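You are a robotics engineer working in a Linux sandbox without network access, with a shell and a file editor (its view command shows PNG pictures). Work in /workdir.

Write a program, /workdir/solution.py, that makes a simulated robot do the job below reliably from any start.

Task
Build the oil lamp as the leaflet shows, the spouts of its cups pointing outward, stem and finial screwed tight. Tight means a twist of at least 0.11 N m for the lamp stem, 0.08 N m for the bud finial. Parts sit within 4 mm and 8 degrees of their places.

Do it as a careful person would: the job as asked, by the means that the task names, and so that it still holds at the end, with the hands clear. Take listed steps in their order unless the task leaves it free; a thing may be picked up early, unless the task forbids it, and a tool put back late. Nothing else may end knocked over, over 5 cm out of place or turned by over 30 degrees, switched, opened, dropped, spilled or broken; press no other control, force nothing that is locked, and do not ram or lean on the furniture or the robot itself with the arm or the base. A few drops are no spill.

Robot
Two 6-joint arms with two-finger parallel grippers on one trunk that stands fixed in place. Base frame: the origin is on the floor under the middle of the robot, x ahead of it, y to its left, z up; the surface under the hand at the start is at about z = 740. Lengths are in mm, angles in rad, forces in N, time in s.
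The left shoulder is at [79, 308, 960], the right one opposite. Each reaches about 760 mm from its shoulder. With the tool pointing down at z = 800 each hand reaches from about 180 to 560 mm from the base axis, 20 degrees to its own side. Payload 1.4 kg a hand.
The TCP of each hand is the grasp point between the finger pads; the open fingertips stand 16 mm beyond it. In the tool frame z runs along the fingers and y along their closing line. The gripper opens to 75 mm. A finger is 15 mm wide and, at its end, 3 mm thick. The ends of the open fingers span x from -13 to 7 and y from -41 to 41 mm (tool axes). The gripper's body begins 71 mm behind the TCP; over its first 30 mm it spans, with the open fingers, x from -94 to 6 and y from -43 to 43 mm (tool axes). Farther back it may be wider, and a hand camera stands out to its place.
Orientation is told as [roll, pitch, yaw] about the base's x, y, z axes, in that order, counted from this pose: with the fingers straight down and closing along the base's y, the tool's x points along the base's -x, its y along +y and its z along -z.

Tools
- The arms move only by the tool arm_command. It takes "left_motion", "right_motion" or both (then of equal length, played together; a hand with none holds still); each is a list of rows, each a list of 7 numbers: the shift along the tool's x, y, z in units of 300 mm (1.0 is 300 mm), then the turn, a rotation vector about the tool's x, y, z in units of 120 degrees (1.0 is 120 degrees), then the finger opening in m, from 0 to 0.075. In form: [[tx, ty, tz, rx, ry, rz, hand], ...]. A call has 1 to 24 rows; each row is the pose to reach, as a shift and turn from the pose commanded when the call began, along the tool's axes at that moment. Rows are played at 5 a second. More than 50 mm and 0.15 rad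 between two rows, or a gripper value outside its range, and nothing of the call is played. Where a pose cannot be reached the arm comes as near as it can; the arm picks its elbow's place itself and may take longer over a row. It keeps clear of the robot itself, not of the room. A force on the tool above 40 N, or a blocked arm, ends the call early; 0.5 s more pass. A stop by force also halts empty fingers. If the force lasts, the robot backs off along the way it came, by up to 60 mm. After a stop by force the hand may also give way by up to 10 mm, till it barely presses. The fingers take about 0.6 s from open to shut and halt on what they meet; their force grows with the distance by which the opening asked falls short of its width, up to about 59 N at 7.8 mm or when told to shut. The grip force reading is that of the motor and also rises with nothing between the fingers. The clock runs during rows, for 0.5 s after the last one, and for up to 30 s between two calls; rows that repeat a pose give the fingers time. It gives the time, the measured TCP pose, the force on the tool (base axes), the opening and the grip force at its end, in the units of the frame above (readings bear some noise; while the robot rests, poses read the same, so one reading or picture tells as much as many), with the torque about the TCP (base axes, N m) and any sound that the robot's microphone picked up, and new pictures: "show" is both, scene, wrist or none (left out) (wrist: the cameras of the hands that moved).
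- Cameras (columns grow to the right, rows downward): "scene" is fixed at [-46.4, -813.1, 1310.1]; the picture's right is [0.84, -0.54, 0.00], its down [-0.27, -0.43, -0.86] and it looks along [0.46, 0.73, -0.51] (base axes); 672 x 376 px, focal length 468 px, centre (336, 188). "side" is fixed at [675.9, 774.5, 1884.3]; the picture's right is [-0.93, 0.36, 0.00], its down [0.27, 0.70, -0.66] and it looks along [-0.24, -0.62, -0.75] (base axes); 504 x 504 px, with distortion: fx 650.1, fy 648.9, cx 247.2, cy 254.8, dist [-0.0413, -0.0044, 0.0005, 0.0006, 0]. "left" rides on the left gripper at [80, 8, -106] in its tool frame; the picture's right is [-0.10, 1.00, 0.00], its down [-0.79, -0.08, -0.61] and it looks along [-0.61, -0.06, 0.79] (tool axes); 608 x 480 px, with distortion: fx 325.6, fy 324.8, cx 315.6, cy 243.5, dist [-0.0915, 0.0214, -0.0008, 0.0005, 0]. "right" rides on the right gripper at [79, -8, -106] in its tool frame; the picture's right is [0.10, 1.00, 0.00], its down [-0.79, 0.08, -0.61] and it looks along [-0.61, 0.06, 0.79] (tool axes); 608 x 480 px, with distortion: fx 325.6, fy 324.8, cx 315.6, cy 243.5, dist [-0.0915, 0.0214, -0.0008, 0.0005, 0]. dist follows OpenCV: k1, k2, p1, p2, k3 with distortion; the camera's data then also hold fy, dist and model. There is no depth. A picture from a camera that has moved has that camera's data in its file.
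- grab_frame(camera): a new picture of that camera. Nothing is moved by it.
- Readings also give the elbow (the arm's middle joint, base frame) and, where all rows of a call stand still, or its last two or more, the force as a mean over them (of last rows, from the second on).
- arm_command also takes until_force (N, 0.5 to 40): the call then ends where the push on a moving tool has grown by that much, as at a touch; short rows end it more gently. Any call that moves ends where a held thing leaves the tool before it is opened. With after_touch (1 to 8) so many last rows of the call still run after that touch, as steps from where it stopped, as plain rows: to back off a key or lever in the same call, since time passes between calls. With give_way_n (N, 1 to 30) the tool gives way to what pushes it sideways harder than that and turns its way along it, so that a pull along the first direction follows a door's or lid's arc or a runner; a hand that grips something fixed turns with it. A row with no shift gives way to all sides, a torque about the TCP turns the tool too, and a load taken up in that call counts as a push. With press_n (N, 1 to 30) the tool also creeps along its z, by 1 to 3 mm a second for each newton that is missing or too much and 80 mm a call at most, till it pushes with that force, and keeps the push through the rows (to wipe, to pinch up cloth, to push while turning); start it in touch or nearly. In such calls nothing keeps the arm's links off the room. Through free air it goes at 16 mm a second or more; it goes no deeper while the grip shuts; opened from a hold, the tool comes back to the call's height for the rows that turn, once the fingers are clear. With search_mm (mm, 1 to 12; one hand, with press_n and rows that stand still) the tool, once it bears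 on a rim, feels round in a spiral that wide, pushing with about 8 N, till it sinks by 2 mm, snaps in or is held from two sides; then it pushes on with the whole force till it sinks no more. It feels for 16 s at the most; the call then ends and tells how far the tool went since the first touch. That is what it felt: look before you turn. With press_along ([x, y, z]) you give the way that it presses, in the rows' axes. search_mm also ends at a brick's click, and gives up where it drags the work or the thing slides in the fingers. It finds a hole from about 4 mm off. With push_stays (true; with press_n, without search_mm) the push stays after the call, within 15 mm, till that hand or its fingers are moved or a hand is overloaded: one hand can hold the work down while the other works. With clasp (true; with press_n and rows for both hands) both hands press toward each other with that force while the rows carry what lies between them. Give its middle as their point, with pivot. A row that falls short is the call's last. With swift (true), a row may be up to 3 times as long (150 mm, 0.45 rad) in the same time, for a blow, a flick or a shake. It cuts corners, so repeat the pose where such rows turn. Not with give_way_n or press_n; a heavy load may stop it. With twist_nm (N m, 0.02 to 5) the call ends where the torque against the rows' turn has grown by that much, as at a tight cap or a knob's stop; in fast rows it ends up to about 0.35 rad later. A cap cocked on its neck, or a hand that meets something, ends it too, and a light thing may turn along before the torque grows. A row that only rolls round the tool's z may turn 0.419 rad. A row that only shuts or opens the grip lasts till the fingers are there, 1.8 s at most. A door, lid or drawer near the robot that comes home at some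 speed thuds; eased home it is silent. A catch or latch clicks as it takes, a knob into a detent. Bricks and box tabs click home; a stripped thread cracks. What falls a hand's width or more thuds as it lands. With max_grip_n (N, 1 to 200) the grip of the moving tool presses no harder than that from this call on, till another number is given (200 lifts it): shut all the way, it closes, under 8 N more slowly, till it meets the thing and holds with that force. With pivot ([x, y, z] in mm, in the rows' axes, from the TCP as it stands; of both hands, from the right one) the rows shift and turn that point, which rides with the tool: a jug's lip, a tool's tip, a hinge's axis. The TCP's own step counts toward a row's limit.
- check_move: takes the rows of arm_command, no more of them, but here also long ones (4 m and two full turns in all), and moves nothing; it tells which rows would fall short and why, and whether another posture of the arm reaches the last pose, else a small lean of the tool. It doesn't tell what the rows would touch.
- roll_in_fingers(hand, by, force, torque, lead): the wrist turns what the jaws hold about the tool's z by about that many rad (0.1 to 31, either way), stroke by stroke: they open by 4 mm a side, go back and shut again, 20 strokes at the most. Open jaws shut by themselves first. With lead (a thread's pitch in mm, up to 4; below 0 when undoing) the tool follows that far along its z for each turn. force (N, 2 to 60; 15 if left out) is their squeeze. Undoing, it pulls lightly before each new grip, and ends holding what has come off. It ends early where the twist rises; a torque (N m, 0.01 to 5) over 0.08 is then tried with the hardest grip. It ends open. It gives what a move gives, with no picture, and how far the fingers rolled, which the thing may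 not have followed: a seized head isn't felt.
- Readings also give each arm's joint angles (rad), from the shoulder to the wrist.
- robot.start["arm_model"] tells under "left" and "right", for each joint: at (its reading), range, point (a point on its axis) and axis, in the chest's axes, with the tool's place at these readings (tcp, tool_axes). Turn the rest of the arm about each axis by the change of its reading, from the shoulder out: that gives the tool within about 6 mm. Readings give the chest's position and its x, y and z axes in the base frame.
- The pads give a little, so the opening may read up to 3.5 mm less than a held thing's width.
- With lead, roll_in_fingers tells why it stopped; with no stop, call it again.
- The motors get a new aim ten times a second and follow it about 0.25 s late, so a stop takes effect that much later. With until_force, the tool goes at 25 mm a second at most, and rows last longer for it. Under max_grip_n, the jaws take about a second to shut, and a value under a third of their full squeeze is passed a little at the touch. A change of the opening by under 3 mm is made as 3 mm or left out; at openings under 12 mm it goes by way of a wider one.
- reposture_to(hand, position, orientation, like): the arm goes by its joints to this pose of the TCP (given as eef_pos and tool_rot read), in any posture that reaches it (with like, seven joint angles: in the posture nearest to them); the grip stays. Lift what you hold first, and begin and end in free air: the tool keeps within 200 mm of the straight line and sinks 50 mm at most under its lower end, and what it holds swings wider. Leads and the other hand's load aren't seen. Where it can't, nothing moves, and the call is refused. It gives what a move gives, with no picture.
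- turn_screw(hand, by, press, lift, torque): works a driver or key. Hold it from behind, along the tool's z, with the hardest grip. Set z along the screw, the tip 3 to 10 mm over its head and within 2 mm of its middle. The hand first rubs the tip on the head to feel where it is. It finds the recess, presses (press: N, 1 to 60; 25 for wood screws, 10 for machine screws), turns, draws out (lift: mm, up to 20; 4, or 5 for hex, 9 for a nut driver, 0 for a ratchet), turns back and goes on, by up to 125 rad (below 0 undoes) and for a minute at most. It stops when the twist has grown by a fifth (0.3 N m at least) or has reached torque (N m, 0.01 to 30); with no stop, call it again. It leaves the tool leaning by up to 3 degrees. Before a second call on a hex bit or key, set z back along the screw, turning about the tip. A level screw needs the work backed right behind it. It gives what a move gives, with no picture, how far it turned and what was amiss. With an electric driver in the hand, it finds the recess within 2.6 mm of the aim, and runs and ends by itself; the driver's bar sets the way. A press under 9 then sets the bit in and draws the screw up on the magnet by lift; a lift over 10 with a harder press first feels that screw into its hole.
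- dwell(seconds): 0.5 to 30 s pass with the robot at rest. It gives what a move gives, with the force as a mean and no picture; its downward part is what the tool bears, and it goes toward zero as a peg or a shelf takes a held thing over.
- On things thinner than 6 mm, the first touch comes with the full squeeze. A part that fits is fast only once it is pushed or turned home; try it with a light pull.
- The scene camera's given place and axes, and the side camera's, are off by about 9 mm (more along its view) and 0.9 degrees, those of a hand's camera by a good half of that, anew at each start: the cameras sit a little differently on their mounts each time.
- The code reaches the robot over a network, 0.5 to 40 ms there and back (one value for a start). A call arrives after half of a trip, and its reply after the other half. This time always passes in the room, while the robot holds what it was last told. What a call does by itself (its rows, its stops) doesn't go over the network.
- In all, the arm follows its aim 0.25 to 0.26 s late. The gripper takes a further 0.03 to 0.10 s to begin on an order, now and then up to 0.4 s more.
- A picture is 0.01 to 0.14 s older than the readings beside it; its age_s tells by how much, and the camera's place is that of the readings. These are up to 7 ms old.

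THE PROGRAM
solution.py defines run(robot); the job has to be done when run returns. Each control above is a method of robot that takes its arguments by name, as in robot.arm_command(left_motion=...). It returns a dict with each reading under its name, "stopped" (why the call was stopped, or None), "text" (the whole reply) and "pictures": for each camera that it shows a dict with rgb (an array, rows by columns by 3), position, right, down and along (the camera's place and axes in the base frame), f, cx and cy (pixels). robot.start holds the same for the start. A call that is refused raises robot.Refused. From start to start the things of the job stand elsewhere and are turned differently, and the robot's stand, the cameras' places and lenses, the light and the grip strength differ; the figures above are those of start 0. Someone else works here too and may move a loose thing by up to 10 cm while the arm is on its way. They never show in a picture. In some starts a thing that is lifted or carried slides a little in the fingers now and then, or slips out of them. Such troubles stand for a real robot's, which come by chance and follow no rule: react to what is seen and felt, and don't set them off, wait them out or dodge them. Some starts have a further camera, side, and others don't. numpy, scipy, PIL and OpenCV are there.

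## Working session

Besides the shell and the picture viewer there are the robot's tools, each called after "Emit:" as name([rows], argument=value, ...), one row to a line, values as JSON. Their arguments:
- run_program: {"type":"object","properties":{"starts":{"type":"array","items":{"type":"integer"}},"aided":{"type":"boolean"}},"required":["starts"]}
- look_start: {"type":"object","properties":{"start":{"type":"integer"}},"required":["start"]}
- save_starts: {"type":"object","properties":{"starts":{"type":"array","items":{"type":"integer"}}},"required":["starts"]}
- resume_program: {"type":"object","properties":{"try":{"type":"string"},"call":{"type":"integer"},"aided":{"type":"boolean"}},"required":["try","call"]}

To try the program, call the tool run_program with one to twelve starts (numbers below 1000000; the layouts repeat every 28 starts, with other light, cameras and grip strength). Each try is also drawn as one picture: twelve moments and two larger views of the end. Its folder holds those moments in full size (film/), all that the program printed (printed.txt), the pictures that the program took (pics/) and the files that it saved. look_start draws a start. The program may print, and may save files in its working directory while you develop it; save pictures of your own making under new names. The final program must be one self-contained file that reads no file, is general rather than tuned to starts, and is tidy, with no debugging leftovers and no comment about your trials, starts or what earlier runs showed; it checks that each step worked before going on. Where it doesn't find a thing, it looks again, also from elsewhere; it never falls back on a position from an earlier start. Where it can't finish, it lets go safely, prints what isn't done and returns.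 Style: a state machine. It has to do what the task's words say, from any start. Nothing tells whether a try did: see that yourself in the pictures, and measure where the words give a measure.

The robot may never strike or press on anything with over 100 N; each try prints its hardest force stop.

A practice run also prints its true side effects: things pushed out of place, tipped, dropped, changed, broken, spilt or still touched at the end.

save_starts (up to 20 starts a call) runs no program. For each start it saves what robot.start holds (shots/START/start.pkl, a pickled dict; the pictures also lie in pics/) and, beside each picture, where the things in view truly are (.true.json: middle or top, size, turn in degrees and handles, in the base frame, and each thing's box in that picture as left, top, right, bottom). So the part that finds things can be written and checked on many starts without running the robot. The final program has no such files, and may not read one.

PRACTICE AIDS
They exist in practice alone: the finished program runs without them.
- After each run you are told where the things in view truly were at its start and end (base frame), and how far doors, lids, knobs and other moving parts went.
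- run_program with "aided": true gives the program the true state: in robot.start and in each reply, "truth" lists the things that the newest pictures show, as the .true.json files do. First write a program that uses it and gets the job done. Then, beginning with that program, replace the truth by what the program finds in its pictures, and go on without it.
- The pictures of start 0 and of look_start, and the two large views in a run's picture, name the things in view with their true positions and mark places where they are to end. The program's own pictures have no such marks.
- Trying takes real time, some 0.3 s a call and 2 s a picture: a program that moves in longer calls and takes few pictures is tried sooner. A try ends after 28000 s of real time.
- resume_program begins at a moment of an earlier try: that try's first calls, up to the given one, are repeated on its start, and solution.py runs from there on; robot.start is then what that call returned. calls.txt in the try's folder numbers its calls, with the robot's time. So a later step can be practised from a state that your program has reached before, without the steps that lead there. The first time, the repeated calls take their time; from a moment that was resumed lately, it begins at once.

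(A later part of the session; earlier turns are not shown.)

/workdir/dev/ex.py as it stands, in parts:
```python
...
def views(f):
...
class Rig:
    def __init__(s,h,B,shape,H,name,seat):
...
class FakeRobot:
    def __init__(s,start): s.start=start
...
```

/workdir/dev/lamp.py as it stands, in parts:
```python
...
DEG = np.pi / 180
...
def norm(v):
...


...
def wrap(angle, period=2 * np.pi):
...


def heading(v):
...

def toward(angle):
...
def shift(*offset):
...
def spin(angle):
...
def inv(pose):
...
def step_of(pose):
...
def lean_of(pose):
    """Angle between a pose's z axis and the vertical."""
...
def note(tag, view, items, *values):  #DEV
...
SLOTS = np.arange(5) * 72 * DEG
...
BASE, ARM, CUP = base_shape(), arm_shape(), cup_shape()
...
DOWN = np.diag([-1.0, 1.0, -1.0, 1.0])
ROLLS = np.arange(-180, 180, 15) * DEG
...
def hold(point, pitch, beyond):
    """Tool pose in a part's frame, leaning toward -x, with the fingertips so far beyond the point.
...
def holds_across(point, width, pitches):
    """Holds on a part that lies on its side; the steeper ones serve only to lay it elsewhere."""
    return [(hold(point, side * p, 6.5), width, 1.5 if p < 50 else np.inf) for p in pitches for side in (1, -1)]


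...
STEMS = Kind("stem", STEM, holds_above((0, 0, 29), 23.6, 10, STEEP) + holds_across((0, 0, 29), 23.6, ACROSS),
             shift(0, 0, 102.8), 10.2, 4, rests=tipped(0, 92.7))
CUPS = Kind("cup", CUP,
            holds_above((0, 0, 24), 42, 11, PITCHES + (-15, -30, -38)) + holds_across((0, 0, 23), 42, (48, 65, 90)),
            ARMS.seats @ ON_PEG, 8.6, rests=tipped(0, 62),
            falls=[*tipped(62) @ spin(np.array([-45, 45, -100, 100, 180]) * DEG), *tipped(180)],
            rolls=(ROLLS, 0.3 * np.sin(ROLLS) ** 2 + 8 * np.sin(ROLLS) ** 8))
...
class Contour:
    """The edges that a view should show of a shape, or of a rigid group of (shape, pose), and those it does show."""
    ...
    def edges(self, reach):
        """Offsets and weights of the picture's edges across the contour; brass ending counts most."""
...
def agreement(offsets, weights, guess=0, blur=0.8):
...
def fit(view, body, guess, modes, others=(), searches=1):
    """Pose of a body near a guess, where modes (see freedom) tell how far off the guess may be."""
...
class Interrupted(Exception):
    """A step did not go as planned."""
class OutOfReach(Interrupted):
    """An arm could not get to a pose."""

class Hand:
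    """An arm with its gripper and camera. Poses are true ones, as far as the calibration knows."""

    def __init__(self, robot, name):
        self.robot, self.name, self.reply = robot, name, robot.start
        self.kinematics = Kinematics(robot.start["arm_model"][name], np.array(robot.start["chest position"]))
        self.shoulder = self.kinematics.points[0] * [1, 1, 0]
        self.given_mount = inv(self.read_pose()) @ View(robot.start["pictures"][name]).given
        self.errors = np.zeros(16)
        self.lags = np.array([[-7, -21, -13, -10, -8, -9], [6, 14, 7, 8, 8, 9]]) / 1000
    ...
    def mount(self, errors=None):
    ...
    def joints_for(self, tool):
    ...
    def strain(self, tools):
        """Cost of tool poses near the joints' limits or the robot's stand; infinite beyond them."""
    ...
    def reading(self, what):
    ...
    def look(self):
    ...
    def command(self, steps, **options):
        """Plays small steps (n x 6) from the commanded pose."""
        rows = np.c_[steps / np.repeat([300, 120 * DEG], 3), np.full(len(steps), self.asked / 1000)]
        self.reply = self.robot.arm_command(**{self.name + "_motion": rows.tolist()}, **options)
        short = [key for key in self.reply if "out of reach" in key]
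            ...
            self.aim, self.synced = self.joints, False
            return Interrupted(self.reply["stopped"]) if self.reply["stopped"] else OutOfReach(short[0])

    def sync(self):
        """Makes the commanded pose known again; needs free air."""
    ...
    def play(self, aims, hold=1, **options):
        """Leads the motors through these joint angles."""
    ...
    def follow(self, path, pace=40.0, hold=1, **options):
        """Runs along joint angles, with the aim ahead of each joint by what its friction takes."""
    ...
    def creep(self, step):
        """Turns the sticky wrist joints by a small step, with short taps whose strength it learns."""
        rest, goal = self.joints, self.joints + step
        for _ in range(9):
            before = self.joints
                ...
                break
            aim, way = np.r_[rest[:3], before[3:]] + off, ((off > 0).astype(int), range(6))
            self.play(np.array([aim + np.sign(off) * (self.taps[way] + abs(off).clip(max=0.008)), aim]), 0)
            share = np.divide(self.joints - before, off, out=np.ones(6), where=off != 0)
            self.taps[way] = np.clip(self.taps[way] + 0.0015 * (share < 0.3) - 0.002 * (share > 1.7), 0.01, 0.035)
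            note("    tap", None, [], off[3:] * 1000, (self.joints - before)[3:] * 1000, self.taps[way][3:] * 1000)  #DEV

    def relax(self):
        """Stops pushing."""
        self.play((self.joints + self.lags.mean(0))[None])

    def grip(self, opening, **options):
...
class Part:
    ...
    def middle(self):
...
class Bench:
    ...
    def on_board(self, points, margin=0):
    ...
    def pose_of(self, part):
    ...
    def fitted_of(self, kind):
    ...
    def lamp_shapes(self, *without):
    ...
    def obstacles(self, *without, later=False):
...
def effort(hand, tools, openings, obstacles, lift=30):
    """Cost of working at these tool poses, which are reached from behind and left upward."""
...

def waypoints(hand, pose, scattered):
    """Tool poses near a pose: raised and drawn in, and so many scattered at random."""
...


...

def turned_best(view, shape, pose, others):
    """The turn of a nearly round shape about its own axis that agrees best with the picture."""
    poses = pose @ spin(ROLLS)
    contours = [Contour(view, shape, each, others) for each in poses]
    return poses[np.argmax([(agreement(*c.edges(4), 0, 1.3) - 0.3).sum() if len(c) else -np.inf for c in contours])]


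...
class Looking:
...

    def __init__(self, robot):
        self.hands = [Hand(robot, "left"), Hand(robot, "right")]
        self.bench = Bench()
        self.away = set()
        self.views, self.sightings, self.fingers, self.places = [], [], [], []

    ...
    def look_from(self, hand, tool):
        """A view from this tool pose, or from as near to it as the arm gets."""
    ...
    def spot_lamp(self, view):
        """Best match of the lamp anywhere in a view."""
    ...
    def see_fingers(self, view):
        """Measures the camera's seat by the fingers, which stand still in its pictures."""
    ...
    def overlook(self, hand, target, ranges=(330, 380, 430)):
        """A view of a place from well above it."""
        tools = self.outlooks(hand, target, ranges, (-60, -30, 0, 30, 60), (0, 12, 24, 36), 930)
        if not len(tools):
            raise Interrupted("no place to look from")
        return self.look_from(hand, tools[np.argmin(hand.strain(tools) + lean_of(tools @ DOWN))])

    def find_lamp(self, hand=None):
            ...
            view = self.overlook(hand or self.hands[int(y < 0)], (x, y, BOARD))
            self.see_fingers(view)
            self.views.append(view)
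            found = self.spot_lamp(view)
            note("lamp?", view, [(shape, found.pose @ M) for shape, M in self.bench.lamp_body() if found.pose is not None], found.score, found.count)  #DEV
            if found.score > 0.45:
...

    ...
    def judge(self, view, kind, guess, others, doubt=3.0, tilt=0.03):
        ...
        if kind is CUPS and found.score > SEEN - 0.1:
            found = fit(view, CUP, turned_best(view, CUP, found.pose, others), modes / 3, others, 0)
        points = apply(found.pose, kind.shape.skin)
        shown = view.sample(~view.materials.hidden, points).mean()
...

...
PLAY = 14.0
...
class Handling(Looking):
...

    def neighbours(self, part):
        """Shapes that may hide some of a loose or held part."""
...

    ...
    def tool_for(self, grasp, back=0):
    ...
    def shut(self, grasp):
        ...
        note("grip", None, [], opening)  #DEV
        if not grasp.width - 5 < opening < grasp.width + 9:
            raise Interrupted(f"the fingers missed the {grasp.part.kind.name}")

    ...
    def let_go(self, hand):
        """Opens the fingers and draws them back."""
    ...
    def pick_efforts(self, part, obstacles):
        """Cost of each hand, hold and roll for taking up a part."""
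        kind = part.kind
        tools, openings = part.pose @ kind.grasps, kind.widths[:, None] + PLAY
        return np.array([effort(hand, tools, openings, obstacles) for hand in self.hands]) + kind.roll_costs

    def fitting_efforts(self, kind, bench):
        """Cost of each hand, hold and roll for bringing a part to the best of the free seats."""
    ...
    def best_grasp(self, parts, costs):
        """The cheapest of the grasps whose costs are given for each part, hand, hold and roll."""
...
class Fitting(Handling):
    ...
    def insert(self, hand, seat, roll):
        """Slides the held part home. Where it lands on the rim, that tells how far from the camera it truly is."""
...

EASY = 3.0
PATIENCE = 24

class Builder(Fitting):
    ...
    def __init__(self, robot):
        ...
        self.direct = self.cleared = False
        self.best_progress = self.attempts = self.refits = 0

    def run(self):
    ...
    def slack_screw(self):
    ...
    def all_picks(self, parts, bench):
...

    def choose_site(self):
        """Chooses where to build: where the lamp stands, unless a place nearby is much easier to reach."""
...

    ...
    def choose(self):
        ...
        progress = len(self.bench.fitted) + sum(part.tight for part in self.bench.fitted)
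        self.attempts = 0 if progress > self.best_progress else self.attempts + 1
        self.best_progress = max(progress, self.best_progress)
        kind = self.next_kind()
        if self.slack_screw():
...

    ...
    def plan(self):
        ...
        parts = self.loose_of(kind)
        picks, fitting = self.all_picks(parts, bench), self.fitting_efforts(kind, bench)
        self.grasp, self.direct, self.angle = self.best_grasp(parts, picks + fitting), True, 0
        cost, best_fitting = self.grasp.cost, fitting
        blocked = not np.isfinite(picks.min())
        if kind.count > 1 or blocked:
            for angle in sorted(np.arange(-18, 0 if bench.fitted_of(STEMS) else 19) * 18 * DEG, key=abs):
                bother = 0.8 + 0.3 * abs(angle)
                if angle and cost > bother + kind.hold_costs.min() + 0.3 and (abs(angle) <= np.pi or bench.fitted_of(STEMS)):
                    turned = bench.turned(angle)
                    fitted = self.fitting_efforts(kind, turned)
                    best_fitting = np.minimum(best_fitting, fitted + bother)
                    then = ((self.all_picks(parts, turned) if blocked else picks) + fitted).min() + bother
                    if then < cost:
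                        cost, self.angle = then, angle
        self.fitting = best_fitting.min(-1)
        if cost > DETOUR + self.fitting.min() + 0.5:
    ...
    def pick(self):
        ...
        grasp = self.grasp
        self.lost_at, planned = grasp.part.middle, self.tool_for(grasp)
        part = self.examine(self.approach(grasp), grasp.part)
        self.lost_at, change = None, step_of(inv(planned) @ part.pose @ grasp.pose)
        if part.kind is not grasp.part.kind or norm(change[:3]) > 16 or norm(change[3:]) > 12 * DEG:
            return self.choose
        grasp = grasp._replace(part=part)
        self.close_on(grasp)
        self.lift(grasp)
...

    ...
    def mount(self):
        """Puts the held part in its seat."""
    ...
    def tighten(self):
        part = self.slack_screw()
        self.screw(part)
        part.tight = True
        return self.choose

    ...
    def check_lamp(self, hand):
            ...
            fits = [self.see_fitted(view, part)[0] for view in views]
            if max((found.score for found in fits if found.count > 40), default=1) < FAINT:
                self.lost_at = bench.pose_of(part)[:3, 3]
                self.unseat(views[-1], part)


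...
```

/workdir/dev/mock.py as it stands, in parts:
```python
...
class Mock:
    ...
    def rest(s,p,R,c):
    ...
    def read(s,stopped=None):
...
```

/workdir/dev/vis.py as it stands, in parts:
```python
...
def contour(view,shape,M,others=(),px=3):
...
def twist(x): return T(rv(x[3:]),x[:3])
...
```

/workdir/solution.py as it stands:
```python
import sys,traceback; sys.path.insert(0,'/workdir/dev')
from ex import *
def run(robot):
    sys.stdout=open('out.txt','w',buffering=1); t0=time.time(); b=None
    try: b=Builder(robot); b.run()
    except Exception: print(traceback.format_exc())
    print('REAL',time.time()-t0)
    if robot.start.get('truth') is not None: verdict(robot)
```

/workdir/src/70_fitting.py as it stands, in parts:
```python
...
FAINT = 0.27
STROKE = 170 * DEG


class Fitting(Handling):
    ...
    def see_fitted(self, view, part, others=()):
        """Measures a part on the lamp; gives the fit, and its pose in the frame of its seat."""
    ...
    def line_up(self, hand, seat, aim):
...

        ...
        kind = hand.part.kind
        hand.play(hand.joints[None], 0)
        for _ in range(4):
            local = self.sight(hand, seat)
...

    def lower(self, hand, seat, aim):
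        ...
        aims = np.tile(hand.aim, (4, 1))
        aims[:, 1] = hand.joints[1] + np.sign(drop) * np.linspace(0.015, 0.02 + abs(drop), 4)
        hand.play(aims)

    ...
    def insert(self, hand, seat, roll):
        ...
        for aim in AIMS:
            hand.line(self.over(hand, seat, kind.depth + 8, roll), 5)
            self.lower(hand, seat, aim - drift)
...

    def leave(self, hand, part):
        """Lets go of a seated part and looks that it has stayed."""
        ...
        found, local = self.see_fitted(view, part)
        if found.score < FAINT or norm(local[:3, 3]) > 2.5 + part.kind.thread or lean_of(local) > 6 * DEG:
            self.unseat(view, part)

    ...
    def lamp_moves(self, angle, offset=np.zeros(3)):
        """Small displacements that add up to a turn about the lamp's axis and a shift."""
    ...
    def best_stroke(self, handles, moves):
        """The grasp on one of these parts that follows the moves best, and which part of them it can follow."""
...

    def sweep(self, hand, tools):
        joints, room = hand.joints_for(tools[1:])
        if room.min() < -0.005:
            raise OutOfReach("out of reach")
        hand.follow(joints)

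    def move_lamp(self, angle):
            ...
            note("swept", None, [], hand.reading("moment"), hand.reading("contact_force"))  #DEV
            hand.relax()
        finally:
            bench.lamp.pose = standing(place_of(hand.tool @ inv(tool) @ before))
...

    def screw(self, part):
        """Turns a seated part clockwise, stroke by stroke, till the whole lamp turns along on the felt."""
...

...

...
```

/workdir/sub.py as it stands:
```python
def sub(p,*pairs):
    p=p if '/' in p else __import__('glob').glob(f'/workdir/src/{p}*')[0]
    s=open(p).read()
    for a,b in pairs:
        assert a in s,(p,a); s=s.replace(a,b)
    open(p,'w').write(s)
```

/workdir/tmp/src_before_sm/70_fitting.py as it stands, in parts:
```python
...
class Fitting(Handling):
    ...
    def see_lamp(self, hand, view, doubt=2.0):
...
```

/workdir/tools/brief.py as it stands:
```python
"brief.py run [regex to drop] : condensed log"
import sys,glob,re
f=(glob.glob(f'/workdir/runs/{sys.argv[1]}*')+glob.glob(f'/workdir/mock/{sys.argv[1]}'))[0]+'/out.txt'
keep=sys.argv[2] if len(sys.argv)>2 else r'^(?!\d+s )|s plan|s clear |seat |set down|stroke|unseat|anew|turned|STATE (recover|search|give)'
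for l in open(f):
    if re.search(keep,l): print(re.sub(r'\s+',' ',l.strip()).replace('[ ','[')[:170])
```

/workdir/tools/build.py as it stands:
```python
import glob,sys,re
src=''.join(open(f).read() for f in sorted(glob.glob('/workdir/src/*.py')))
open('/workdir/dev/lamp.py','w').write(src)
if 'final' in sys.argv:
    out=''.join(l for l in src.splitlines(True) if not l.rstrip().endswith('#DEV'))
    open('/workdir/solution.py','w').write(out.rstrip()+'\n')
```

```bash
cd /workdir; cat dev/mock.py
```

```text
"kinematic stand-in for the robot: shakes out code and planning errors"
from ex import *
import truth,copy
KEY={'lamp arm':ARMS,'oil cup':CUPS,'locking collar':COLLARS,'top dish':DISHES,'lamp stem':STEMS,'bud finial':FINIALS}
BASEAT={5:(525,-100),18:(425,0)}
class Refused(Exception): pass
class Mock:
    Refused=Refused
    def __init__(s,start,drops=()):
        s.rng=rng=np.random.default_rng(start); L=start%28; s.start=st=pickle.load(open(f'/workdir/shots/{L}/start.pkl','rb')); st.pop('truth',None)
        T=truth.things(L); s.calls=s.pics=s.rows=0; s.drops=list(drops); s.carries=0; s.bumps={}
        s.H={n:Hand(s,n) for n in('left','right')}
        for h in s.H.values():
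            h.errors=rng.normal(size=16)*np.r_[np.array([.5,.8,.8,1,.8,2])*DEG,3,3,4,[.3*DEG]*3,[0]*4]; h.q=h.joints; h.cmd=h.read_pose(); h.open=75.; h.obj=None; h.turned=0
        arms=[t for t in T if t['name']=='lamp arm']; yaw=arms[0]['yaw']*DEG; c=np.mean([t['centre'] for t in arms],0)
        b=[t for t in T if t['name']=='oil lamp base']; p=np.array(b[0]['centre'][:2] if b else apply(shift(c)@spin(yaw),[-29,-250,0])[:2],float)
        s.board=shift(*p,BOARD)@spin(yaw)@shift(-10,0,0); s.b=b=Bench(); b.board=s.board; b.lamp=Part(BASES,standing(np.r_[p,yaw-np.pi/2]))
        b.loose=[Part(ARMS,s.board@M) for M in RACK_SEATS]
        for t in T:
            k=KEY.get(t['name'])
            if k and k is not ARMS:
                R=spin(t['yaw']*DEG)@k.rests[int(t['tilt']>45 and len(k.rests)>1)]; b.loose.append(Part(k,R)); s.rest(b.loose[-1],R,np.array(t['centre'],float))
        for k in LEAFLET_ORDER:
            while sum(p.kind is k for p in b.loose)<k.count:
                c=apply(s.board,[rng.uniform(-120,120),rng.uniform(-340,-100),0])
                if all(norm(p.middle-c)>75 for p in b.loose): b.loose.append(Part(k,np.eye(4))); s.rest(b.loose[-1],k.rests[-1] if k in(STEMS,FINIALS) else k.rests[0],c)
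        a=rng.uniform(-20,20)*DEG; far=max(200,max((apply(inv(s.board@spin(a)),p.middle)[0]+38 for p in b.loose if abs(apply(inv(s.board@spin(a)),p.middle)[1])<250)))
        e=np.linspace([0,-215,0],[0,215,0],12); b.leaflet=(Shape([loft([np.r_[e[::-1],e+2*X]+z*Z for z in np.linspace(0,310,10)])],brass=False),s.board@spin(a)@shift(far,0,-9)@turn(27*DEG*Y))
        s.rays={}; s.start={**st,'pictures':{**st['pictures']}}
    def rest(s,p,R,c):
        p.pose=p.kind.resting(frame(R[:3,:3]),c*[1,1,0]); P=apply(p.pose,p.kind.shape.skin); p.pose=shift(0,0,(s.b.floor(P)-P[:,2]).max())@p.pose
    def read(s,stopped=None):
        o={'stopped':stopped,'text':'','time':s.rows*.2}
        for n,h in s.H.items():
            M=h.kinematics.forward(h.q)
            o.update({n+'_eef_pos':M[:3,3].tolist(),n+'_tool_rot':Rotation.from_matrix((M@DOWN)[:3,:3]).as_euler('xyz').tolist(),n+'_opening':h.open,n+'_contact_force':[0,0,0],n+'_moment':[0,0,0],n+'_gripper_force':0,n+'_joint angles':[0]*7})
        return o
    def seats(s,k):
        if k is ARMS: return [spin(a)@shift(SLOT_RADIUS,0,HUB_TOP) for a in SLOTS]
        if k is CUPS: return [spin(a)@shift(SLOT_RADIUS+PEG_AT,0,HUB_TOP+PAN_TOP) for a in SLOTS]
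        return [shift(0,0,{COLLARS:86.8,STEMS:102.8,DISHES:160,FINIALS:184}[k])]
    def seated(s,p,pose,below=14):
        for M in s.seats(p.kind):
            e=inv(s.b.lamp.pose@M)@pose
            if norm(e[:2,3])<3 and -below<e[2,3]<5 and lean_of(e)<.12 and (p.kind.round or abs(heading(e[:3,0]))<.15): return M@spin(heading(e[:3,0])*p.kind.round)
    def screwed(s,h,p,was):
        d=step_of(p.pose@inv(was))[5]; t=s.__dict__.setdefault('turns',{}); t[p.kind]=t.get(p.kind,0)-d
        if t[p.kind]>4: s.b.lamp.pose=s.b.lamp.pose@spin(4-t[p.kind]); t[p.kind]=4
    def release(s,h):
        p,h.obj=h.obj,None
        if p is s.b.lamp: return
        M=s.seated(p,p.pose)
        if M is not None: p.pose=M; s.b.fitted.append(p); return
        k=p.kind; up=inv(p.pose)[:3,2]; R=min(np.r_[k.rests],key=lambda r:abs(lean_of(r)-lean_of(p.pose))+(k is ARMS)*s.rng.random()*.01+(k is ARMS)*norm(inv(r)[:3,2]-up))
        if p.middle[2]>815 and k in(STEMS,FINIALS): R=k.rests[1]
        want=inv(R)[:3,2]
        if k is not ARMS: want=apply(spin(heading(up)-heading(want)),want)
        ax=np.cross(want,up); s.rest(p,p.pose@turn(unit(ax)*np.arccos(np.clip(want@up,-1,1))),p.middle); s.b.loose.append(p)
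    def arm_command(s,left_motion=None,right_motion=None,twist_nm=None,**kw):
        s.calls+=1; h=s.H['left' if left_motion else 'right']; rows=np.array(left_motion or right_motion); assert 1<=len(rows)<=24 and np.isfinite(rows).all()
        P=h.cmd@nudge(rows[:,:6]*np.repeat([300,120*DEG],3)); d=step_of(inv(np.r_[[h.cmd],P[:-1]])@P)
        if norm(d[:,:3]).max()>50 or norm(d[:,3:]).max()>.15: raise Refused(f'rows {norm(d[:,:3]).max()} {norm(d[:,3:]).max()}')
        obst=s.b.obstacles(h.obj); moving=abs(rows[:,:6]).max()>0
        for M,row in zip(P,rows):
            s.rows+=1; aim,room=h.kinematics.inverse(M)
            if room<-1e-3: print('MOCK out of reach',M[:3,3])
            h.cmd=M; T0=h.tool_at(h.q); h.q=np.clip(h.q,aim-h.lags[1],aim-h.lags[0]); T=h.tool_at(h.q); want=row[6]*1000
            if h.obj and want>h.open: s.release(h)
            if h.obj:
                p=h.obj; was=p.pose; p.pose=T@h.held
                if p is s.b.lamp: p.pose=standing(place_of(p.pose))
                elif p.kind.thread and h.seat is not None and s.screwed(h,p,was): pass
                elif p.kind is ARMS and h.handle and h.seat is not None and abs(step_of(inv(was)@p.pose)[5])>.02: s.b.lamp.pose=standing(place_of(p.pose@inv(h.seat)))
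                if p is not s.b.lamp:
                    h.seat=s.seated(p,p.pose)
                    if norm(T[:2,3]-T0[:2,3])>15 and h.fresh and h.seat is None:
                        h.fresh=False; s.carries+=1
                        if s.carries in s.drops: print('MOCK drop',p.kind.name); s.release(h); h.open=0; h.cmd=h.kinematics.forward(h.q); return s.read('the held thing left the tool')
            elif want<1 and h.open>1:
                h.open=0
                for p in s.b.loose+s.b.fitted+[s.b.lamp]:
                    pose=s.b.lamp.pose@p.pose if p in s.b.fitted else p.pose; Q=apply(inv(T)@pose,p.kind.shape.fine_skin); Q=Q[(abs(Q[:,0]-1)<6)&(Q[:,2]<17)&(Q[:,2]>-12)&(abs(Q[:,1])<h.was/2)]
                    if len(Q)>8 and np.ptp(Q[:,1])>h.open and not(h.obj and p is s.b.lamp): h.open=np.ptp(Q[:,1]); h.obj=p; h.held=shift(0,-(Q[:,1].max()+Q[:,1].min())/2,0)@inv(T)@pose
                if h.obj and h.obj is not s.b.lamp: h.handle=h.obj in s.b.fitted; (s.b.loose if h.obj in s.b.loose else s.b.fitted).remove(h.obj); h.obj.pose=T@h.held; h.seat=s.seated(h.obj,h.obj.pose); h.fresh=True
            elif want>=1: h.open=h.was=want
            if moving:
                g=obst.clearance(T[None],gripper_balls(h.open))[0]
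                if g<-1.5 and not(h.obj and getattr(h,'seat',None) is not None) and not s.bumps.get(s.calls): s.bumps[s.calls]=g; print(f'MOCK bump {g:.1f}',T[:3,3],h.obj and h.obj.kind.name)
        return s.read()
    def reposture_to(s,hand,position,orientation,like=None):
        s.calls+=1; h=s.H[hand]; h.cmd=frame(Rotation.from_euler('xyz',orientation).as_matrix(),position)@DOWN; return s.read()
    def check_move(s,**kw): s.calls+=1; return {'text':'all rows are reached'}
    def dwell(s,seconds): return s.read()
    def grab_frame(s,camera):
        s.pics+=1; h=s.H[camera]; pic=dict(s.start['pictures'][camera]); T=h.tool_at(h.q); G=h.kinematics.forward(h.q)@h.given_mount
        pic.update(position=G[:3,3],right=G[:3,0],down=G[:3,1],along=G[:3,2])
        if camera not in s.rays:
            v=View(pic,shift(0,0,1)@DOWN); s.rays[camera]=v,((v.on_plane(np.mgrid[:348,:608][::-1].reshape(2,-1).T,0)-Z)@DOWN[:3,:3]).astype(np.float32)
        v,rays=s.rays[camera]; v.pose=C=T@h.mount(); B=inv(s.board)@C; r=rays@B[:3,:3].T.astype(np.float32); g=B[:2,3].astype(np.float32)+r[:,:2]*(np.float32(B[2,3])/np.maximum(-r[:,2:],.01))
        im=np.zeros((480,608,3),np.uint8); lab=(g[:,0]>-180).astype(np.uint8)+((abs(g[:,0])<160)&(abs(g[:,1])<370)); im[:348]=np.array([[70,70,70],[165,135,105],[140,85,88]],np.uint8)[lab].reshape(348,608,3)
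        items=s.b.shapes()+[(finger_shape(h.open),T)]+[(x.obj.kind.shape,x.obj.pose) for x in s.H.values() if x.obj and x.obj is not s.b.lamp]; F=[]
        for sh,M in items:
            L=inv(C)@M; P=apply(L,sh.points); f=(sh.normals@inv(L)[:3,3]>sh.levels)&(P[sh.faces,2]>15).all(1); n=sh.normals[f]@M[:3,:3].T
            col=np.array((235,200,110) if sh.brass else (150,110,70) if sh is RACK[0] else (240,236,228) if sh is s.b.leaflet[0] else (30,30,30))*(.72+(.28 if sh is not s.b.leaflet[0] else 0)*n@[.45,.3,.84]+.25*(sh is s.b.leaflet[0]))[:,None]
            d=norm(P[sh.faces[f]].mean(1)) if sh is not RACK[0] else np.full(f.sum(),norm(P).max()+100)
            if sh is BASE: d=d+8
            F.append(np.c_[d,col,np.round(8*v.pixels(P)).clip(-1e5,1e5)[sh.faces[f]].reshape(-1,6)])
            if sh is BASE:
                m=apply(L,sh.lines[:,0]).reshape(5,4,3); q=np.round(8*v.pixels(m)); F+=[np.c_[norm(m.mean(1))-6,np.tile([70,55,20],(5,1)),q[:,k].reshape(5,6)] for k in([0,1,2],[0,2,3])]*bool((m[...,2]>15).all())
        F=np.concatenate(F); F=F[np.argsort(-F[:,0])]; q=F[:,4:].reshape(-1,3,2).astype(np.int32); k=(q.max(1)>0).all(1)&(q.min(1)<[608*8,350*8]).all(1)
        im=cv2.resize(im,None,fx=4,fy=4,interpolation=cv2.INTER_NEAREST)
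        for c,t in zip(F[k,1:4].tolist(),q[k]*4+12): cv2.fillConvexPoly(im,t,c,shift=3)
        im=cv2.resize(im,None,fx=.25,fy=.25,interpolation=cv2.INTER_AREA)
        pic['rgb']=cv2.GaussianBlur(im,(0,0),.7); return {**s.read(),'pictures':{camera:pic}}
if __name__=='__main__':
    import runpy,traceback
    for a in sys.argv[1:]:
        st,*dr=map(int,a.split(',')); d=f'/workdir/mock/m_start{st}'; os.makedirs(d,exist_ok=True); os.chdir(d)
        for f in('notes.pkl','moves.pkl'): os.path.exists(f) and os.remove(f)
        import lamp; lamp.NOTES.clear()
        R=Mock(st,dr); t=time.time(); sys.stdout=open('out.txt','w',buffering=1); err=''
        try: runpy.run_path('/workdir/solution.py')['run'](R)
        except Exception: err=traceback.format_exc(-3)
        sys.stdout=sys.__stdout__; print(a,f'{time.time()-t:.0f}s calls',R.calls,'pics',R.pics,'rows',R.rows,'fitted',len(R.b.fitted),'bumps',len(R.bumps),min(R.bumps.values(),default=0),err,flush=True)
```

```bash
cd /workdir; python - <<'E'
from sub import sub
sub('40',
('''        rest, goal = self.joints, self.joints + step
''','''        goal = self.joints + step
'''),
('''aim, way = np.r_[rest[:3], before[3:]] + off, ((off > 0).astype(int), range(6))''',
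 '''aim, way = np.r_[self.aim[:3], (before + self.lags.mean(0))[3:]] + off, ((off > 0).astype(int), range(6))'''),
('0.002 * (share > 1.7), 0.01, 0.035)','0.002 * (share > 1.7), 0.006, 0.035)'),
('''    def relax(self):
        """Stops pushing."""
        self.play((self.joints + self.lags.mean(0))[None])
''','''    def relax(self):
        """Stops pushing: aims each joint at the middle of the play that its friction gives it."""
        self.play((self.joints + self.lags.mean(0))[None], 0)
'''),
)
sub('27',
('''    return [(hold(point, side * p, 6.5), width, 1.5 if p < 50 else np.inf) for p in pitches for side in (1, -1)]
''','''    return [(hold(point, side * p, 6.5), width, cost if p < 50 else np.inf)
            for p in pitches for side, cost in ((1, 1.5), (-1, 7))]
'''),
('''    """Holds on a part that lies on its side; the steeper ones serve only to lay it elsewhere."""''',
'''    """Holds on a part that lies on its side.

    The steeper ones serve only to lay it elsewhere. A camera on the upper side looks along the part and sees it badly.
    """'''),
)
sub('50',
('''def waypoints(hand''','''def blindness(eyes, target, obstacles):
    """Cost of camera places whose view of a low point is blocked."""
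    points = target + np.linspace(0.1, 0.9, 25)[:, None] * (eyes[..., None, :] - target)
    gaps = obstacles.tree.query(points, distance_upper_bound=14)[0]
    gaps = np.where(points[..., 2] > target[2] + 30, gaps, 14).min(-1).clip(max=14)
    return np.where(gaps > 4, 4 * (1 - gaps / 14) ** 2, np.inf)


def waypoints(hand'''))
sub('55',
('''        """A view of a place from well above it."""''','''        """A view of a place from well above it, if the hand has one."""'''),
('''        if not len(tools):
            raise Interrupted("no place to look from")
        return self.look_from(hand, tools[np.argmin(hand.strain(tools) + lean_of(tools @ DOWN))])
''','''        return self.look_from(hand, tools[np.argmin(hand.strain(tools) + lean_of(tools @ DOWN))]) if len(tools) else None
'''),
('''            self.see_fingers(view)
            self.views.append(view)
            found = self.spot_lamp(view)
''','''            if not view:
                continue
            self.see_fingers(view)
            self.views.append(view)
            found = self.spot_lamp(view)
'''),
)
sub('60',
('''    def neighbours(self, part):''','''    def __init__(self, robot):
        super().__init__(robot)
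        self.vain_looks = []

    def neighbours(self, part):'''),
('if not grasp.width - 5 < opening','if not grasp.width - 3.5 < opening'),
('''        kind = part.kind
        tools, openings = part.pose @ kind.grasps, kind.widths[:, None] + PLAY
        return np.array([effort(hand, tools, openings, obstacles) for hand in self.hands]) + kind.roll_costs
''','''        kind, costs = part.kind, []
        tools, openings = part.pose @ kind.grasps, kind.widths[:, None] + PLAY
        for hand in self.hands:
            eyes = (tools @ shift(0, 0, -30) @ hand.mount())[..., :3, 3]
            costs.append(effort(hand, tools, openings, obstacles) + blindness(eyes, part.middle, obstacles)
                         + sum(norm(eyes - eye) < 50 for eye in self.vain_looks))
        return np.array(costs) + kind.roll_costs
'''),
('''"""Cost of each hand, hold and roll for taking up a part."""''','''"""Cost of each hand, hold and roll for taking up a part; those that have failed before cost more."""'''),
)
sub('70',
('STROKE = 170 * DEG\n','STROKE = 170 * DEG\nTIGHT = 0.35\n'),
('''        hand.play(hand.joints[None], 0)
        for _ in range(4):''','''        hand.relax()
        for _ in range(5):'''),
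('''        aims[:, 1] = hand.joints[1] + np.sign(drop) * np.linspace(0.015, 0.02 + abs(drop), 4)''',
 '''        aims[:, 1] = hand.joints[1] + hand.lags[int(drop > 0), 1] + np.linspace(0, drop + 0.003 * np.sign(drop), 4)'''),
('kind.depth + 8, roll), 5)','kind.depth + 9, roll), 5)'),
('''    def leave(self, hand, part):''','''    def askew(self, part, views):
        """Whether the views show a fitted cup's spout pointing any way but outward."""
        pose, others = self.bench.pose_of(part), self.bench.lamp_shapes(part)
        merits = sum(turn_merits(view, CUP, pose @ spin(np.arange(4) * np.pi / 2), others) for view in views)
        note("spout", None, [], merits - merits[0])  #DEV
        return merits.max() > merits[0] + 10

    def leave(self, hand, part):'''),
('''        if found.score < FAINT or norm(local[:3, 3]) > 2.5 + part.kind.thread or lean_of(local) > 6 * DEG:
''','''        seated = found.score > FAINT and norm(local[:3, 3]) < 3 + part.kind.thread and lean_of(local) < 6 * DEG
        if not seated or part.kind is CUPS and self.askew(part, [view]):
'''),
('''    def sweep(self, hand, tools):
        joints, room = hand.joints_for(tools[1:])
        if room.min() < -0.005:
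            raise OutOfReach("out of reach")
        hand.follow(joints)
''','''    def sweep(self, hand, tools, **options):
        """Leads a hand through tool poses, of which it stands at the first."""
        joints, room = hand.joints_for(tools[1:])
        if room[:len(room) // 2 + 1].min() < -0.005:
            raise OutOfReach("out of reach")
        hand.follow(joints[np.minimum.accumulate(room) > -0.005], **options)
'''),
)
s=open('src/70_fitting.py').read()
s=s[:s.index('    def screw(self, part):')]+'''    def twist(self, hand, tools):
        """One stroke of screwing; tells whether the thread resists with several times the twist that is asked."""
        try:
            self.sweep(hand, tools, twist_nm=TIGHT - 0.1)
        except Resisted as stop:
            note("resisted", None, [], str(stop), hand.reading("moment"))  #DEV
            self.sweep(hand, self.lamp_moves(-0.16) @ hand.tool, hold=2)
        return hand.reading("moment")[2] > TIGHT

    def screw(self, part):
        """Turns a seated part clockwise, stroke by stroke, till it resists or the whole lamp turns along."""
        grasp, reach = self.best_stroke([part], self.lamp_moves(-STROKE))
        hand, bench = grasp.hand, self.bench
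        start = shift(-bench.pose_of(part)[:3, 3]) @ self.tool_for(grasp)

        def stroke(height):
            return self.lamp_moves(-reach * STROKE) @ shift(bench.pose_of(part)[:3, 3] + height * Z) @ start

        for _ in range(int((part.kind.thread + 4) * 2 * np.pi / (reach * STROKE))):
            before, resists = bench.lamp.pose, self.twist(hand, stroke(-2))
            moment, force = hand.reading("moment"), hand.reading("contact_force")  #DEV
            hand.relax()
            hand.grip(grasp.width + 2 * PLAY)
            view = hand.look()
            self.see_lamp(view, 5, range(-36, 36, 12) if resists else (0, -12))
            height = self.see_fitted(view, part)[1][2, 3]
            turned = abs(wrap(heading((inv(before) @ bench.lamp.pose)[:3, 0]), SLOTS[1])) > 8 * DEG
            note("screwed", None, [], height, step_of(inv(before) @ bench.lamp.pose), moment, force)  #DEV
            part.tight = (resists or turned) and height < 2
            if part.tight:
                return self.let_go(hand)
            hand.sync()
            self.sweep(hand, stroke(1)[::-1])
            self.shut(grasp)
        raise Interrupted(f"the {part.kind.name} does not get tight")
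'''
open('src/70_fitting.py','w').write(s)
sub('40',
('''class Hand:
''','''class Resisted(Interrupted):
    """A turn has met the twist at which it was to stop."""


class Hand:
'''),
('''            return Interrupted(self.reply["stopped"]) if self.reply["stopped"] else OutOfReach(short[0])
''','''            if not self.reply["stopped"]:
                return OutOfReach(short[0])
            resisted = "twist_nm" in options and any(word in self.reply["stopped"] for word in ("twist", "torque"))
            return (Resisted if resisted else Interrupted)(self.reply["stopped"])
'''))
sub('55',
('''def turned_best(view, shape, pose, others):
    """The turn of a nearly round shape about its own axis that agrees best with the picture."""
    poses = pose @ spin(ROLLS)
    contours = [Contour(view, shape, each, others) for each in poses]
    return poses[np.argmax([(agreement(*c.edges(4), 0, 1.3) - 0.3).sum() if len(c) else -np.inf for c in contours])]
''','''def turn_merits(view, shape, poses, others):
    """How well each of several turns of a nearly round shape agrees with the picture."""
    contours = [Contour(view, shape, pose, others) for pose in poses]
    return np.array([(agreement(*contour.edges(4), 0, 1.3) - 0.3).sum() if len(contour) else 0 for contour in contours])
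'''),
('''            found = fit(view, CUP, turned_best(view, CUP, found.pose, others), modes / 3, others, 0)
''','''            turns = found.pose @ spin(ROLLS)
            found = fit(view, CUP, turns[turn_merits(view, CUP, turns, others).argmax()], modes / 3, others, 0)
'''))
sub('80',
('''        self.screw(part)
        part.tight = True
        return self.choose''','''        self.screw(part)
        return self.choose'''),
('''        part = self.slack_screw()
        self.screw(part)
''','''        self.screw(self.slack_screw())
'''),
('''        self.attempts = 0 if progress > self.best_progress else self.attempts + 1
        self.best_progress = max(progress, self.best_progress)
''','''        self.attempts += 1
        if progress > self.best_progress:
            self.best_progress, self.attempts, self.vain_looks = progress, 0, []
'''),
('''        picks, fitting = self.all_picks(parts, bench), self.fitting_efforts(kind, bench)
        self.grasp, self.direct, self.angle = self.best_grasp(parts, picks + fitting), True, 0
        cost, best_fitting = self.grasp.cost, fitting
        blocked = not np.isfinite(picks.min())
        if kind.count > 1 or blocked:
            for angle in sorted(np.arange(-18, 0 if bench.fitted_of(STEMS) else 19) * 18 * DEG, key=abs):
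                bother = 0.8 + 0.3 * abs(angle)
                if angle and cost > bother + kind.hold_costs.min() + 0.3 and (abs(angle) <= np.pi or bench.fitted_of(STEMS)):
                    turned = bench.turned(angle)
                    fitted = self.fitting_efforts(kind, turned)
                    best_fitting = np.minimum(best_fitting, fitted + bother)
                    then = ((self.all_picks(parts, turned) if blocked else picks) + fitted).min() + bother
                    if then < cost:
                        cost, self.angle = then, angle
''','''        picks, fitting = self.all_picks(parts, bench), self.fitting_efforts(kind, bench)
        if picks.min() > HARD and self.way_to_uncover(parts, picks.min()):
            return self.turn
        self.grasp, self.direct, self.angle = self.best_grasp(parts, picks + fitting), True, 0
        cost, best_fitting = self.grasp.cost, fitting
        for angle, bother in self.lamp_turns() if kind.count > 1 and np.isfinite(picks.min()) else []:
            if cost > bother + kind.hold_costs.min() + 0.3:
                fitted = self.fitting_efforts(kind, bench.turned(angle)) + bother
                best_fitting = np.minimum(best_fitting, fitted)
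                if (picks + fitted).min() < cost:
                    cost, self.angle = (picks + fitted).min(), angle
'''),
('''    def choose_site(self):''','''    def lamp_turns(self):
        """The angles by which the lamp may be turned, the least first, each with its cost."""
        steps = range(-18, 0) if self.bench.fitted_of(STEMS) else [*range(-10, 0), *range(1, 11)]
        return [(step * 18 * DEG, 0.8 + 0.1 * abs(step)) for step in sorted(steps, key=abs)]

    def way_to_uncover(self, parts, cost):
        """Whether turning the lamp, or drawing it away, would free one of these parts; sets the angle and the site."""
        bench = self.bench
        away = min(((bench.lamp.middle - part.middle) * [1, 1, 0] for part in parts), key=norm)
        if norm(away) > 170 or self.attempts < 2:
            return False
        then, self.angle = min((self.all_picks(parts, bench.turned(angle)).min() + bother, angle)
                               for angle, bother in self.lamp_turns()[:8])
        note("uncover", None, [], cost, then, self.angle / DEG, away)  #DEV
        if then > 2 * HARD:
            sites = bench.lamp.pose[:3, 3] + 25 * toward(heading(away) + np.array([0, 45, -45, 80, -80]) * DEG)
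            bench.site = sites[bench.on_board(sites, 55).argmax()]
        return then < cost or not np.isfinite(cost)

    def choose_site(self):'''),
('EASY = 3.0\n','HARD = 3.0\n'),
('''        self.lost_at, planned = grasp.part.middle, self.tool_for(grasp)
''','''        self.lost_at, planned = grasp.part.middle, self.tool_for(grasp)
        self.vain_looks.append((self.tool_for(grasp, 30) @ grasp.hand.mount())[:3, 3])
'''),
('''        if part.kind is not grasp.part.kind or norm(change[:3]) > 16 or norm(change[3:]) > 12 * DEG:
            return self.choose
''','''        if part.kind is not grasp.part.kind or norm(change[:3]) > 16 or norm(change[3:]) > 12 * DEG:
            self.vain_looks.pop()
            return self.choose
'''),
('''        self.refits = 0
        return self.mount if''','''        self.vain_looks.pop()
        self.refits = 0
        return self.mount if'''),
('''            if max((found.score for found in fits if found.count > 40), default=1) < FAINT:
''','''            faint = max((found.score for found in fits if found.count > 40), default=1) < FAINT
            if faint or part.kind is CUPS and views and self.askew(part, views):
'''),
)
E
grep -n "EASY\|turned_best" src/* dev/ex.py | head; python tools/build.py; cat solution.py | head -3; (python dev/mock.py 27 5,9 & python dev/mock.py 12 19; wait)
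```

```text
import sys,traceback; sys.path.insert(0,'/workdir/dev')
from ex import *
def run(robot):
12 207s calls 344 pics 145 rows 2219 fitted 7 bumps 0 0 
27 214s calls 383 pics 160 rows 2520 fitted 7 bumps 0 0 
19 112s calls 163 pics 91 rows 1125 fitted 4 bumps 0 0 
5,9 179s calls 262 pics 155 rows 2223 fitted 6 bumps 0 0 
```

```bash
cd /workdir; python tools/brief.py m_start19 | tail -22; python tools/brief.py m_start5 | tail -12; python tools/brief.py m_start27 'screwed|^[a-zA-Z]' | tail
```

```text
278s STATE search
279s plan arm [697.09 -148.89 778.6 ] left True 0.00 inf inf 2.50
plan: no hand can take the arm as it lies
279s STATE recover
285s STATE search
287s plan arm [697.05 -148.88 778.64] left True 0.00 inf inf 2.50
plan: no hand can take the arm as it lies
287s STATE recover
291s STATE search
293s plan arm [697.07 -148.88 778.63] left True 0.00 inf inf 2.50
plan: no hand can take the arm as it lies
293s STATE recover
297s STATE search
299s plan arm [697.05 -148.89 778.65] left True 0.00 inf inf 2.50
plan: no hand can take the arm as it lies
299s STATE recover
303s STATE search
304s plan arm [697.03 -148.87 778.68] left True 0.00 inf inf 2.50
plan: no hand can take the arm as it lies
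304s STATE give_up
Not done: 1 x arm not fitted; 1 x collar not fitted; 1 x stem not fitted; 5 x cup not fitted; 1 x dish not fitted; 1 x finial not fitted
REAL 111.93267107009888
281s unseated#108 0.14 [0.9 -0.65 9.61][0.76 6.59 0.67]
recover: the arm does not sit in its place
281s STATE recover
287s STATE search
not found: arm, collar
302s STATE search
not found: arm, collar
356s STATE search
not found: arm, collar
415s STATE give_up
Not done: 1 x arm not fitted; 1 x collar not fitted; 1 x stem not fitted; 5 x cup not fitted; 1 x dish not fitted; 1 x finial not fitted
REAL 178.76009273529053
tighten: the lamp is not where it was
tighten: the lamp is not where it was
tighten: the lamp is not where it was
tighten: the lamp is not where it was
tighten: the lamp is not where it was
tighten: the lamp is not where it was
tighten: the lamp is not where it was
tighten: the lamp is not where it was
Not done: 5 x cup not fitted; 1 x dish not fitted; 1 x finial not fitted; stem not tight
REAL 213.73052787780762
```

```bash
cd /workdir; python tools/brief.py m_start19 'errors|site|s plan|rack|stroke|turned|clear ' | head -30; python tools/brief.py m_start5 | head -32; python tools/truth.py 19 2>/dev/null | head -20
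```

```text
216s errors right [0.0, -0.36, 0.03, 0.37, -0.52, 2.41] [0.14 -2.65 -1.34][-0.05 -0.41 -0.27] [-0.02 -0. -0.05 0.03] [443.21 -367.41 9.64]
225s errors left [-0.26, 0.6, 0.21, -0.36, 0.7, -2.47] [1.81 -1.89 2.56][0.07 -0.25 0.17] [0.02 0.01 -0.03 0. ] [443.08 -367.77 9.56]
227s rack#20 0.57 [-0.59 -0.11 0.27][-0.12 -0.29 0.16]
228s rack#21 0.67 [-0.47 0.04 -0.29][-0.12 -0.35 0.02]
228s rack#22 0.69 [-0.58 -0.4 -0.06][0.16 -0.07 0.35]
228s rack#23 0.66 [-0.7 -0.21 -0.33][0.09 -0.07 0.3 ]
228s rack#24 0.64 [-0.85 -0.15 -0.49][0.01 -0.14 0.27]
238s site [443.08 -367.77 749. ] [443.08 -367.77 749. ] 1.40 1.40
239s clear cup [489.31 -471.61 762.36] 0.11 inf 2.11
243s clear stem [557.58 -495.43 759.18] 0.00 inf 4.27
246s plan arm [579.12 -268.9 779.09] right True 0.00 0.50 0.02 0.24
251s plan arm [608.77 -239.07 778.57] right True 0.00 1.04 0.08 0.24
255s plan arm [638.07 -209.26 778.6 ] right False 0.00 2.62 0.37 0.24
257s plan arm [476.78 -190.53 766.89] right True 0.00 0.24 0.00 0.24
261s plan arm [667.63 -179.21 778.34] right True 0.00 3.00 0.50 1.50
266s plan arm [697.1 -149.22 778.23] left True 0.00 inf inf 2.50
272s rack#105 0.01 [-1.52 -6.65 1.19][0.06 0.39 2.78]
272s rack#106 0.02 [-8.77 2.01 -2.85][0.07 -1.42 4.34]
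272s rack#107 0.03 [-8.62 0.48 -2.86][-0.12 -1.16 1.34]
272s rack#108 0.02 [-8.94 -1.85 -3.22][-0.03 -1.17 1.12]
272s rack#109 0.60 [-1.42 0.49 -0.05][0.08 -0.09 0.39]
273s plan arm [697.05 -148.88 778.66] left True 0.00 inf inf 2.50
278s rack#121 0.01 [-1.81 -6.71 1.14][0.12 0.06 2.61]
278s rack#122 0.03 [-8.66 4.89 -3.1 ][-0. -1.46 -0.99]
279s rack#123 0.03 [-8.55 0.29 -3.01][-0.03 -1.03 0.37]
279s rack#124 0.02 [-8.93 -1.82 -3.22][-0.02 -1.13 1.07]
279s rack#125 0.60 [-1.39 0.51 -0.11][0.04 -0.1 0.39]
279s plan arm [697.09 -148.89 778.6 ] left True 0.00 inf inf 2.50
286s rack#137 0.01 [-1.76 -6.72 1.11][0.11 0.08 2.75]
286s rack#138 0.03 [-8.59 5.6 -3.21][0.13 -1.35 2.25]
238s stroke base right 3.04 0.00 1.00
240s turned 0.00 [-117.25 59.09 -0. ] -0.04 [-116.97 58.78 0.22]
240s plan arm [553. 107.35 778.96] left True 0.00 0.61 0.00 0.24
241s seat arm left 3 0.61 0.00 15.02
244s plan arm [552.27 65.84 779.76] left True 0.00 0.69 0.00 0.24
245s seat arm left 4 0.64 0.00 14.91
247s plan arm [553.12 191.06 778.92] left True 0.00 0.70 0.10 0.24
248s seat arm left 0 1.66 0.00 4.96
252s plan arm [553.26 233.81 778.94] left True 0.00 1.31 0.10 0.24
252s seat arm left 2 2.86 0.00 4.95
256s plan arm [553.1 149.28 778.91] left True -72.00 2.10 0.10 0.24
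256s stroke arm left 3.59 15.04 1.00
260s turned -78.00 [13.53 -6.48 0. ] -78.01 [13.8 -6.15 0.01]
261s plan arm [553.1 149.28 778.91] left True -36.00 2.13 0.10 0.34
261s stroke arm right 3.65 5.18 1.00
265s turned -42.00 [3.94 -2.43 0. ] -42.01 [3.87 -2.42 0.02]
265s plan arm [553.1 149.28 778.91] left True 0.00 1.17 0.10 0.33
266s seat arm left 1 1.28 0.00 19.88
271s plan collar [435.64 196.33 757.26] left True 0.00 0.38 0.00 0.01
272s seat collar left 0 0.65 30.00 15.17
276s unseated#103 0.21 [0.21 -0.54 2.6 ][-0.76 0.07 -0.84]
mount: the collar does not sit in its place
276s STATE recover
281s unseated#108 0.14 [0.9 -0.65 9.61][0.76 6.59 0.67]
recover: the arm does not sit in its place
281s STATE recover
287s STATE search
not found: arm, collar
302s STATE search
not found: arm, collar
356s STATE search
not found: arm, collar
-- 19
   bud finial [232.0, -692.0, 758.0] [22.0, 22.0, 43.0] -121.0 68 [740.0, 777.0] 
   lamp arm [699.0, -156.0, 780.0] [88.0, 22.0, 39.0] -45.0 2 [758.0, 801.0] 
   lamp arm [669.0, -185.0, 780.0] [88.0, 22.0, 39.0] -45.0 2 [758.0, 801.0] 
   lamp arm [639.0, -215.0, 780.0] [88.0, 22.0, 39.0] -45.0 2 [758.0, 801.0] 
   lamp arm [610.0, -245.0, 780.0] [88.0, 22.0, 39.0] -45.0 2 [758.0, 801.0] 
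   lamp arm [580.0, -274.0, 780.0] [88.0, 22.0, 39.0] -45.0 2 [758.0, 801.0] 
   lamp stem [555.0, -499.0, 754.0] [26.0, 26.0, 90.0] -15.0 104 [730.0, 777.0] 
   locking collar [571.0, -65.0, 757.0] [53.0, 53.0, 16.0] 12.0 0 [749.0, 765.0] 
   oil cup [171.0, -662.0, 754.0] [50.0, 42.0, 27.0] -59.0 61 [721.0, 787.0] 
   oil cup [487.0, -475.0, 762.0] [50.0, 42.0, 27.0] -136.0 0 [749.0, 776.0] 
   oil cup [94.0, -529.0, 762.0] [50.0, 42.0, 27.0] -154.0 0 [749.0, 776.0] 
   oil cup [223.0, -408.0, 762.0] [50.0, 42.0, 27.0] -139.0 0 [749.0, 776.0] 
   oil cup [277.0, -309.0, 762.0] [50.0, 42.0, 27.0] -53.0 0 [749.0, 776.0] 
   oil lamp base [442.0, -371.0, 805.0] [124.0, 124.0, 113.0] -135.0 0 [749.0, 862.0] 
   red felt board [435.0, -364.0, 762.0] [740.0, 320.0, 45.0] -135.0 0 [740.0, 785.0] 
   top dish [287.0, -618.0, 761.0] [84.0, 84.0, 24.0] -145.0 0 [749.0, 773.0] 
```

View /workdir/shots/19/pics/000_scene.png

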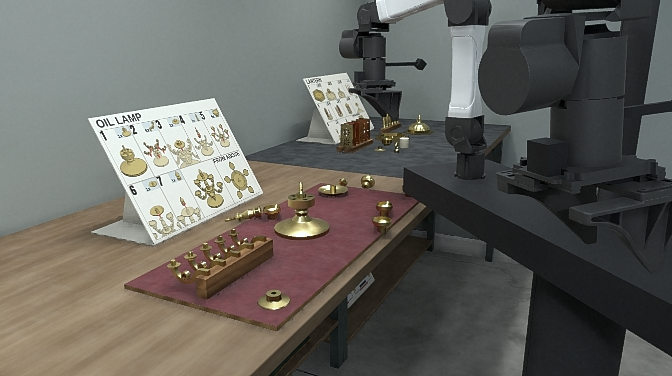

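```bash
cd /workdir; cat > tmp/t.py <<'E'
import sys; sys.path.insert(0,'/workdir/dev')
from mock import *
R=Mock(19); b=R.b; arm=max((p for p in b.loose if p.kind is ARMS),key=lambda p:p.middle[0]); print(arm.middle,b.leaflet[1][:3,3])
b.loose=[p for p in b.loose if p.kind is not ARMS]+[arm]
for lf in (1,0):
  if not lf: b.leaflet=None
  ob=b.obstacles(arm); tools=arm.pose@ARMS.grasps
  for h in R.H.values():
    print(h.name,h.shoulder,'effort',effort(h,tools,ARMS.widths[:,None]+PLAY,ob)[:,0]); print('  room',h.joints_for(tools)[1][:9,0], abs(tools[:9,0,2,1])); print('  blind',blindness((tools@shift(0,0,-30)@h.mount())[...,:3,3],arm.middle,ob)[:9,0])
print(ARMS.holds[4], R.H['left'].kinematics.range)
E
python tmp/t.py
```

```text
[ 698.04 -154.7   778.6 ] [ 548.45 -547.71  740.  ]
left [ 60.  299.9   0. ] effort [inf inf inf inf inf inf inf inf inf inf inf inf inf inf inf inf inf inf inf inf inf inf inf inf inf inf inf inf inf inf inf inf inf]
  room [-2.69 -2.48 -2.26 -2.04 -1.82 -1.6  -1.38 -1.03 -0.71] [0. 0. 0. 0. 0. 0. 0. 0. 0.]
  blind [0. 0. 0. 0. 0. 0. 0. 0. 0.]
right [  60.  -300.1    0. ] effort [inf inf inf inf inf inf inf inf inf inf inf inf inf inf inf inf inf inf inf inf inf inf inf inf inf inf inf inf inf inf inf inf inf]
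  room [-1.33 -1.22 -1.11 -1.   -0.89 -0.78 -0.68 -0.53 -0.38] [0. 0. 0. 0. 0. 0. 0. 0. 0.]
  blind [0. 0. 0. 0. 0. 0. 0. 0. 0.]
left [ 60.  299.9   0. ] effort [inf inf inf inf inf inf inf inf inf inf inf inf inf inf inf inf inf inf inf inf inf inf inf inf inf inf inf inf inf inf inf inf inf]
  room [-2.69 -2.48 -2.26 -2.04 -1.82 -1.6  -1.38 -1.03 -0.71] [0. 0. 0. 0. 0. 0. 0. 0. 0.]
  blind [0. 0. 0. 0. 0. 0. 0. 0. 0.]
right [  60.  -300.1    0. ] effort [inf inf inf inf inf inf inf inf inf inf inf inf inf inf inf inf inf inf inf inf inf inf inf inf inf inf inf inf inf inf inf inf inf]
  room [-1.33 -1.22 -1.11 -1.   -0.89 -0.78 -0.68 -0.53 -0.38] [0. 0. 0. 0. 0. 0. 0. 0. 0.]
  blind [0. 0. 0. 0. 0. 0. 0. 0. 0.]
[[-0.94  0.    0.34 -0.53]
 [ 0.    1.    0.    0.  ]
 [-0.34  0.   -0.94 18.18]
 [ 0.    0.    0.    1.  ]] [[-2.58  3.02]
 [-1.54  2.06]
 [ 0.03  3.05]
 [-1.54  1.54]
 [ 0.03  3.11]
 [-2.06  2.06]]
```

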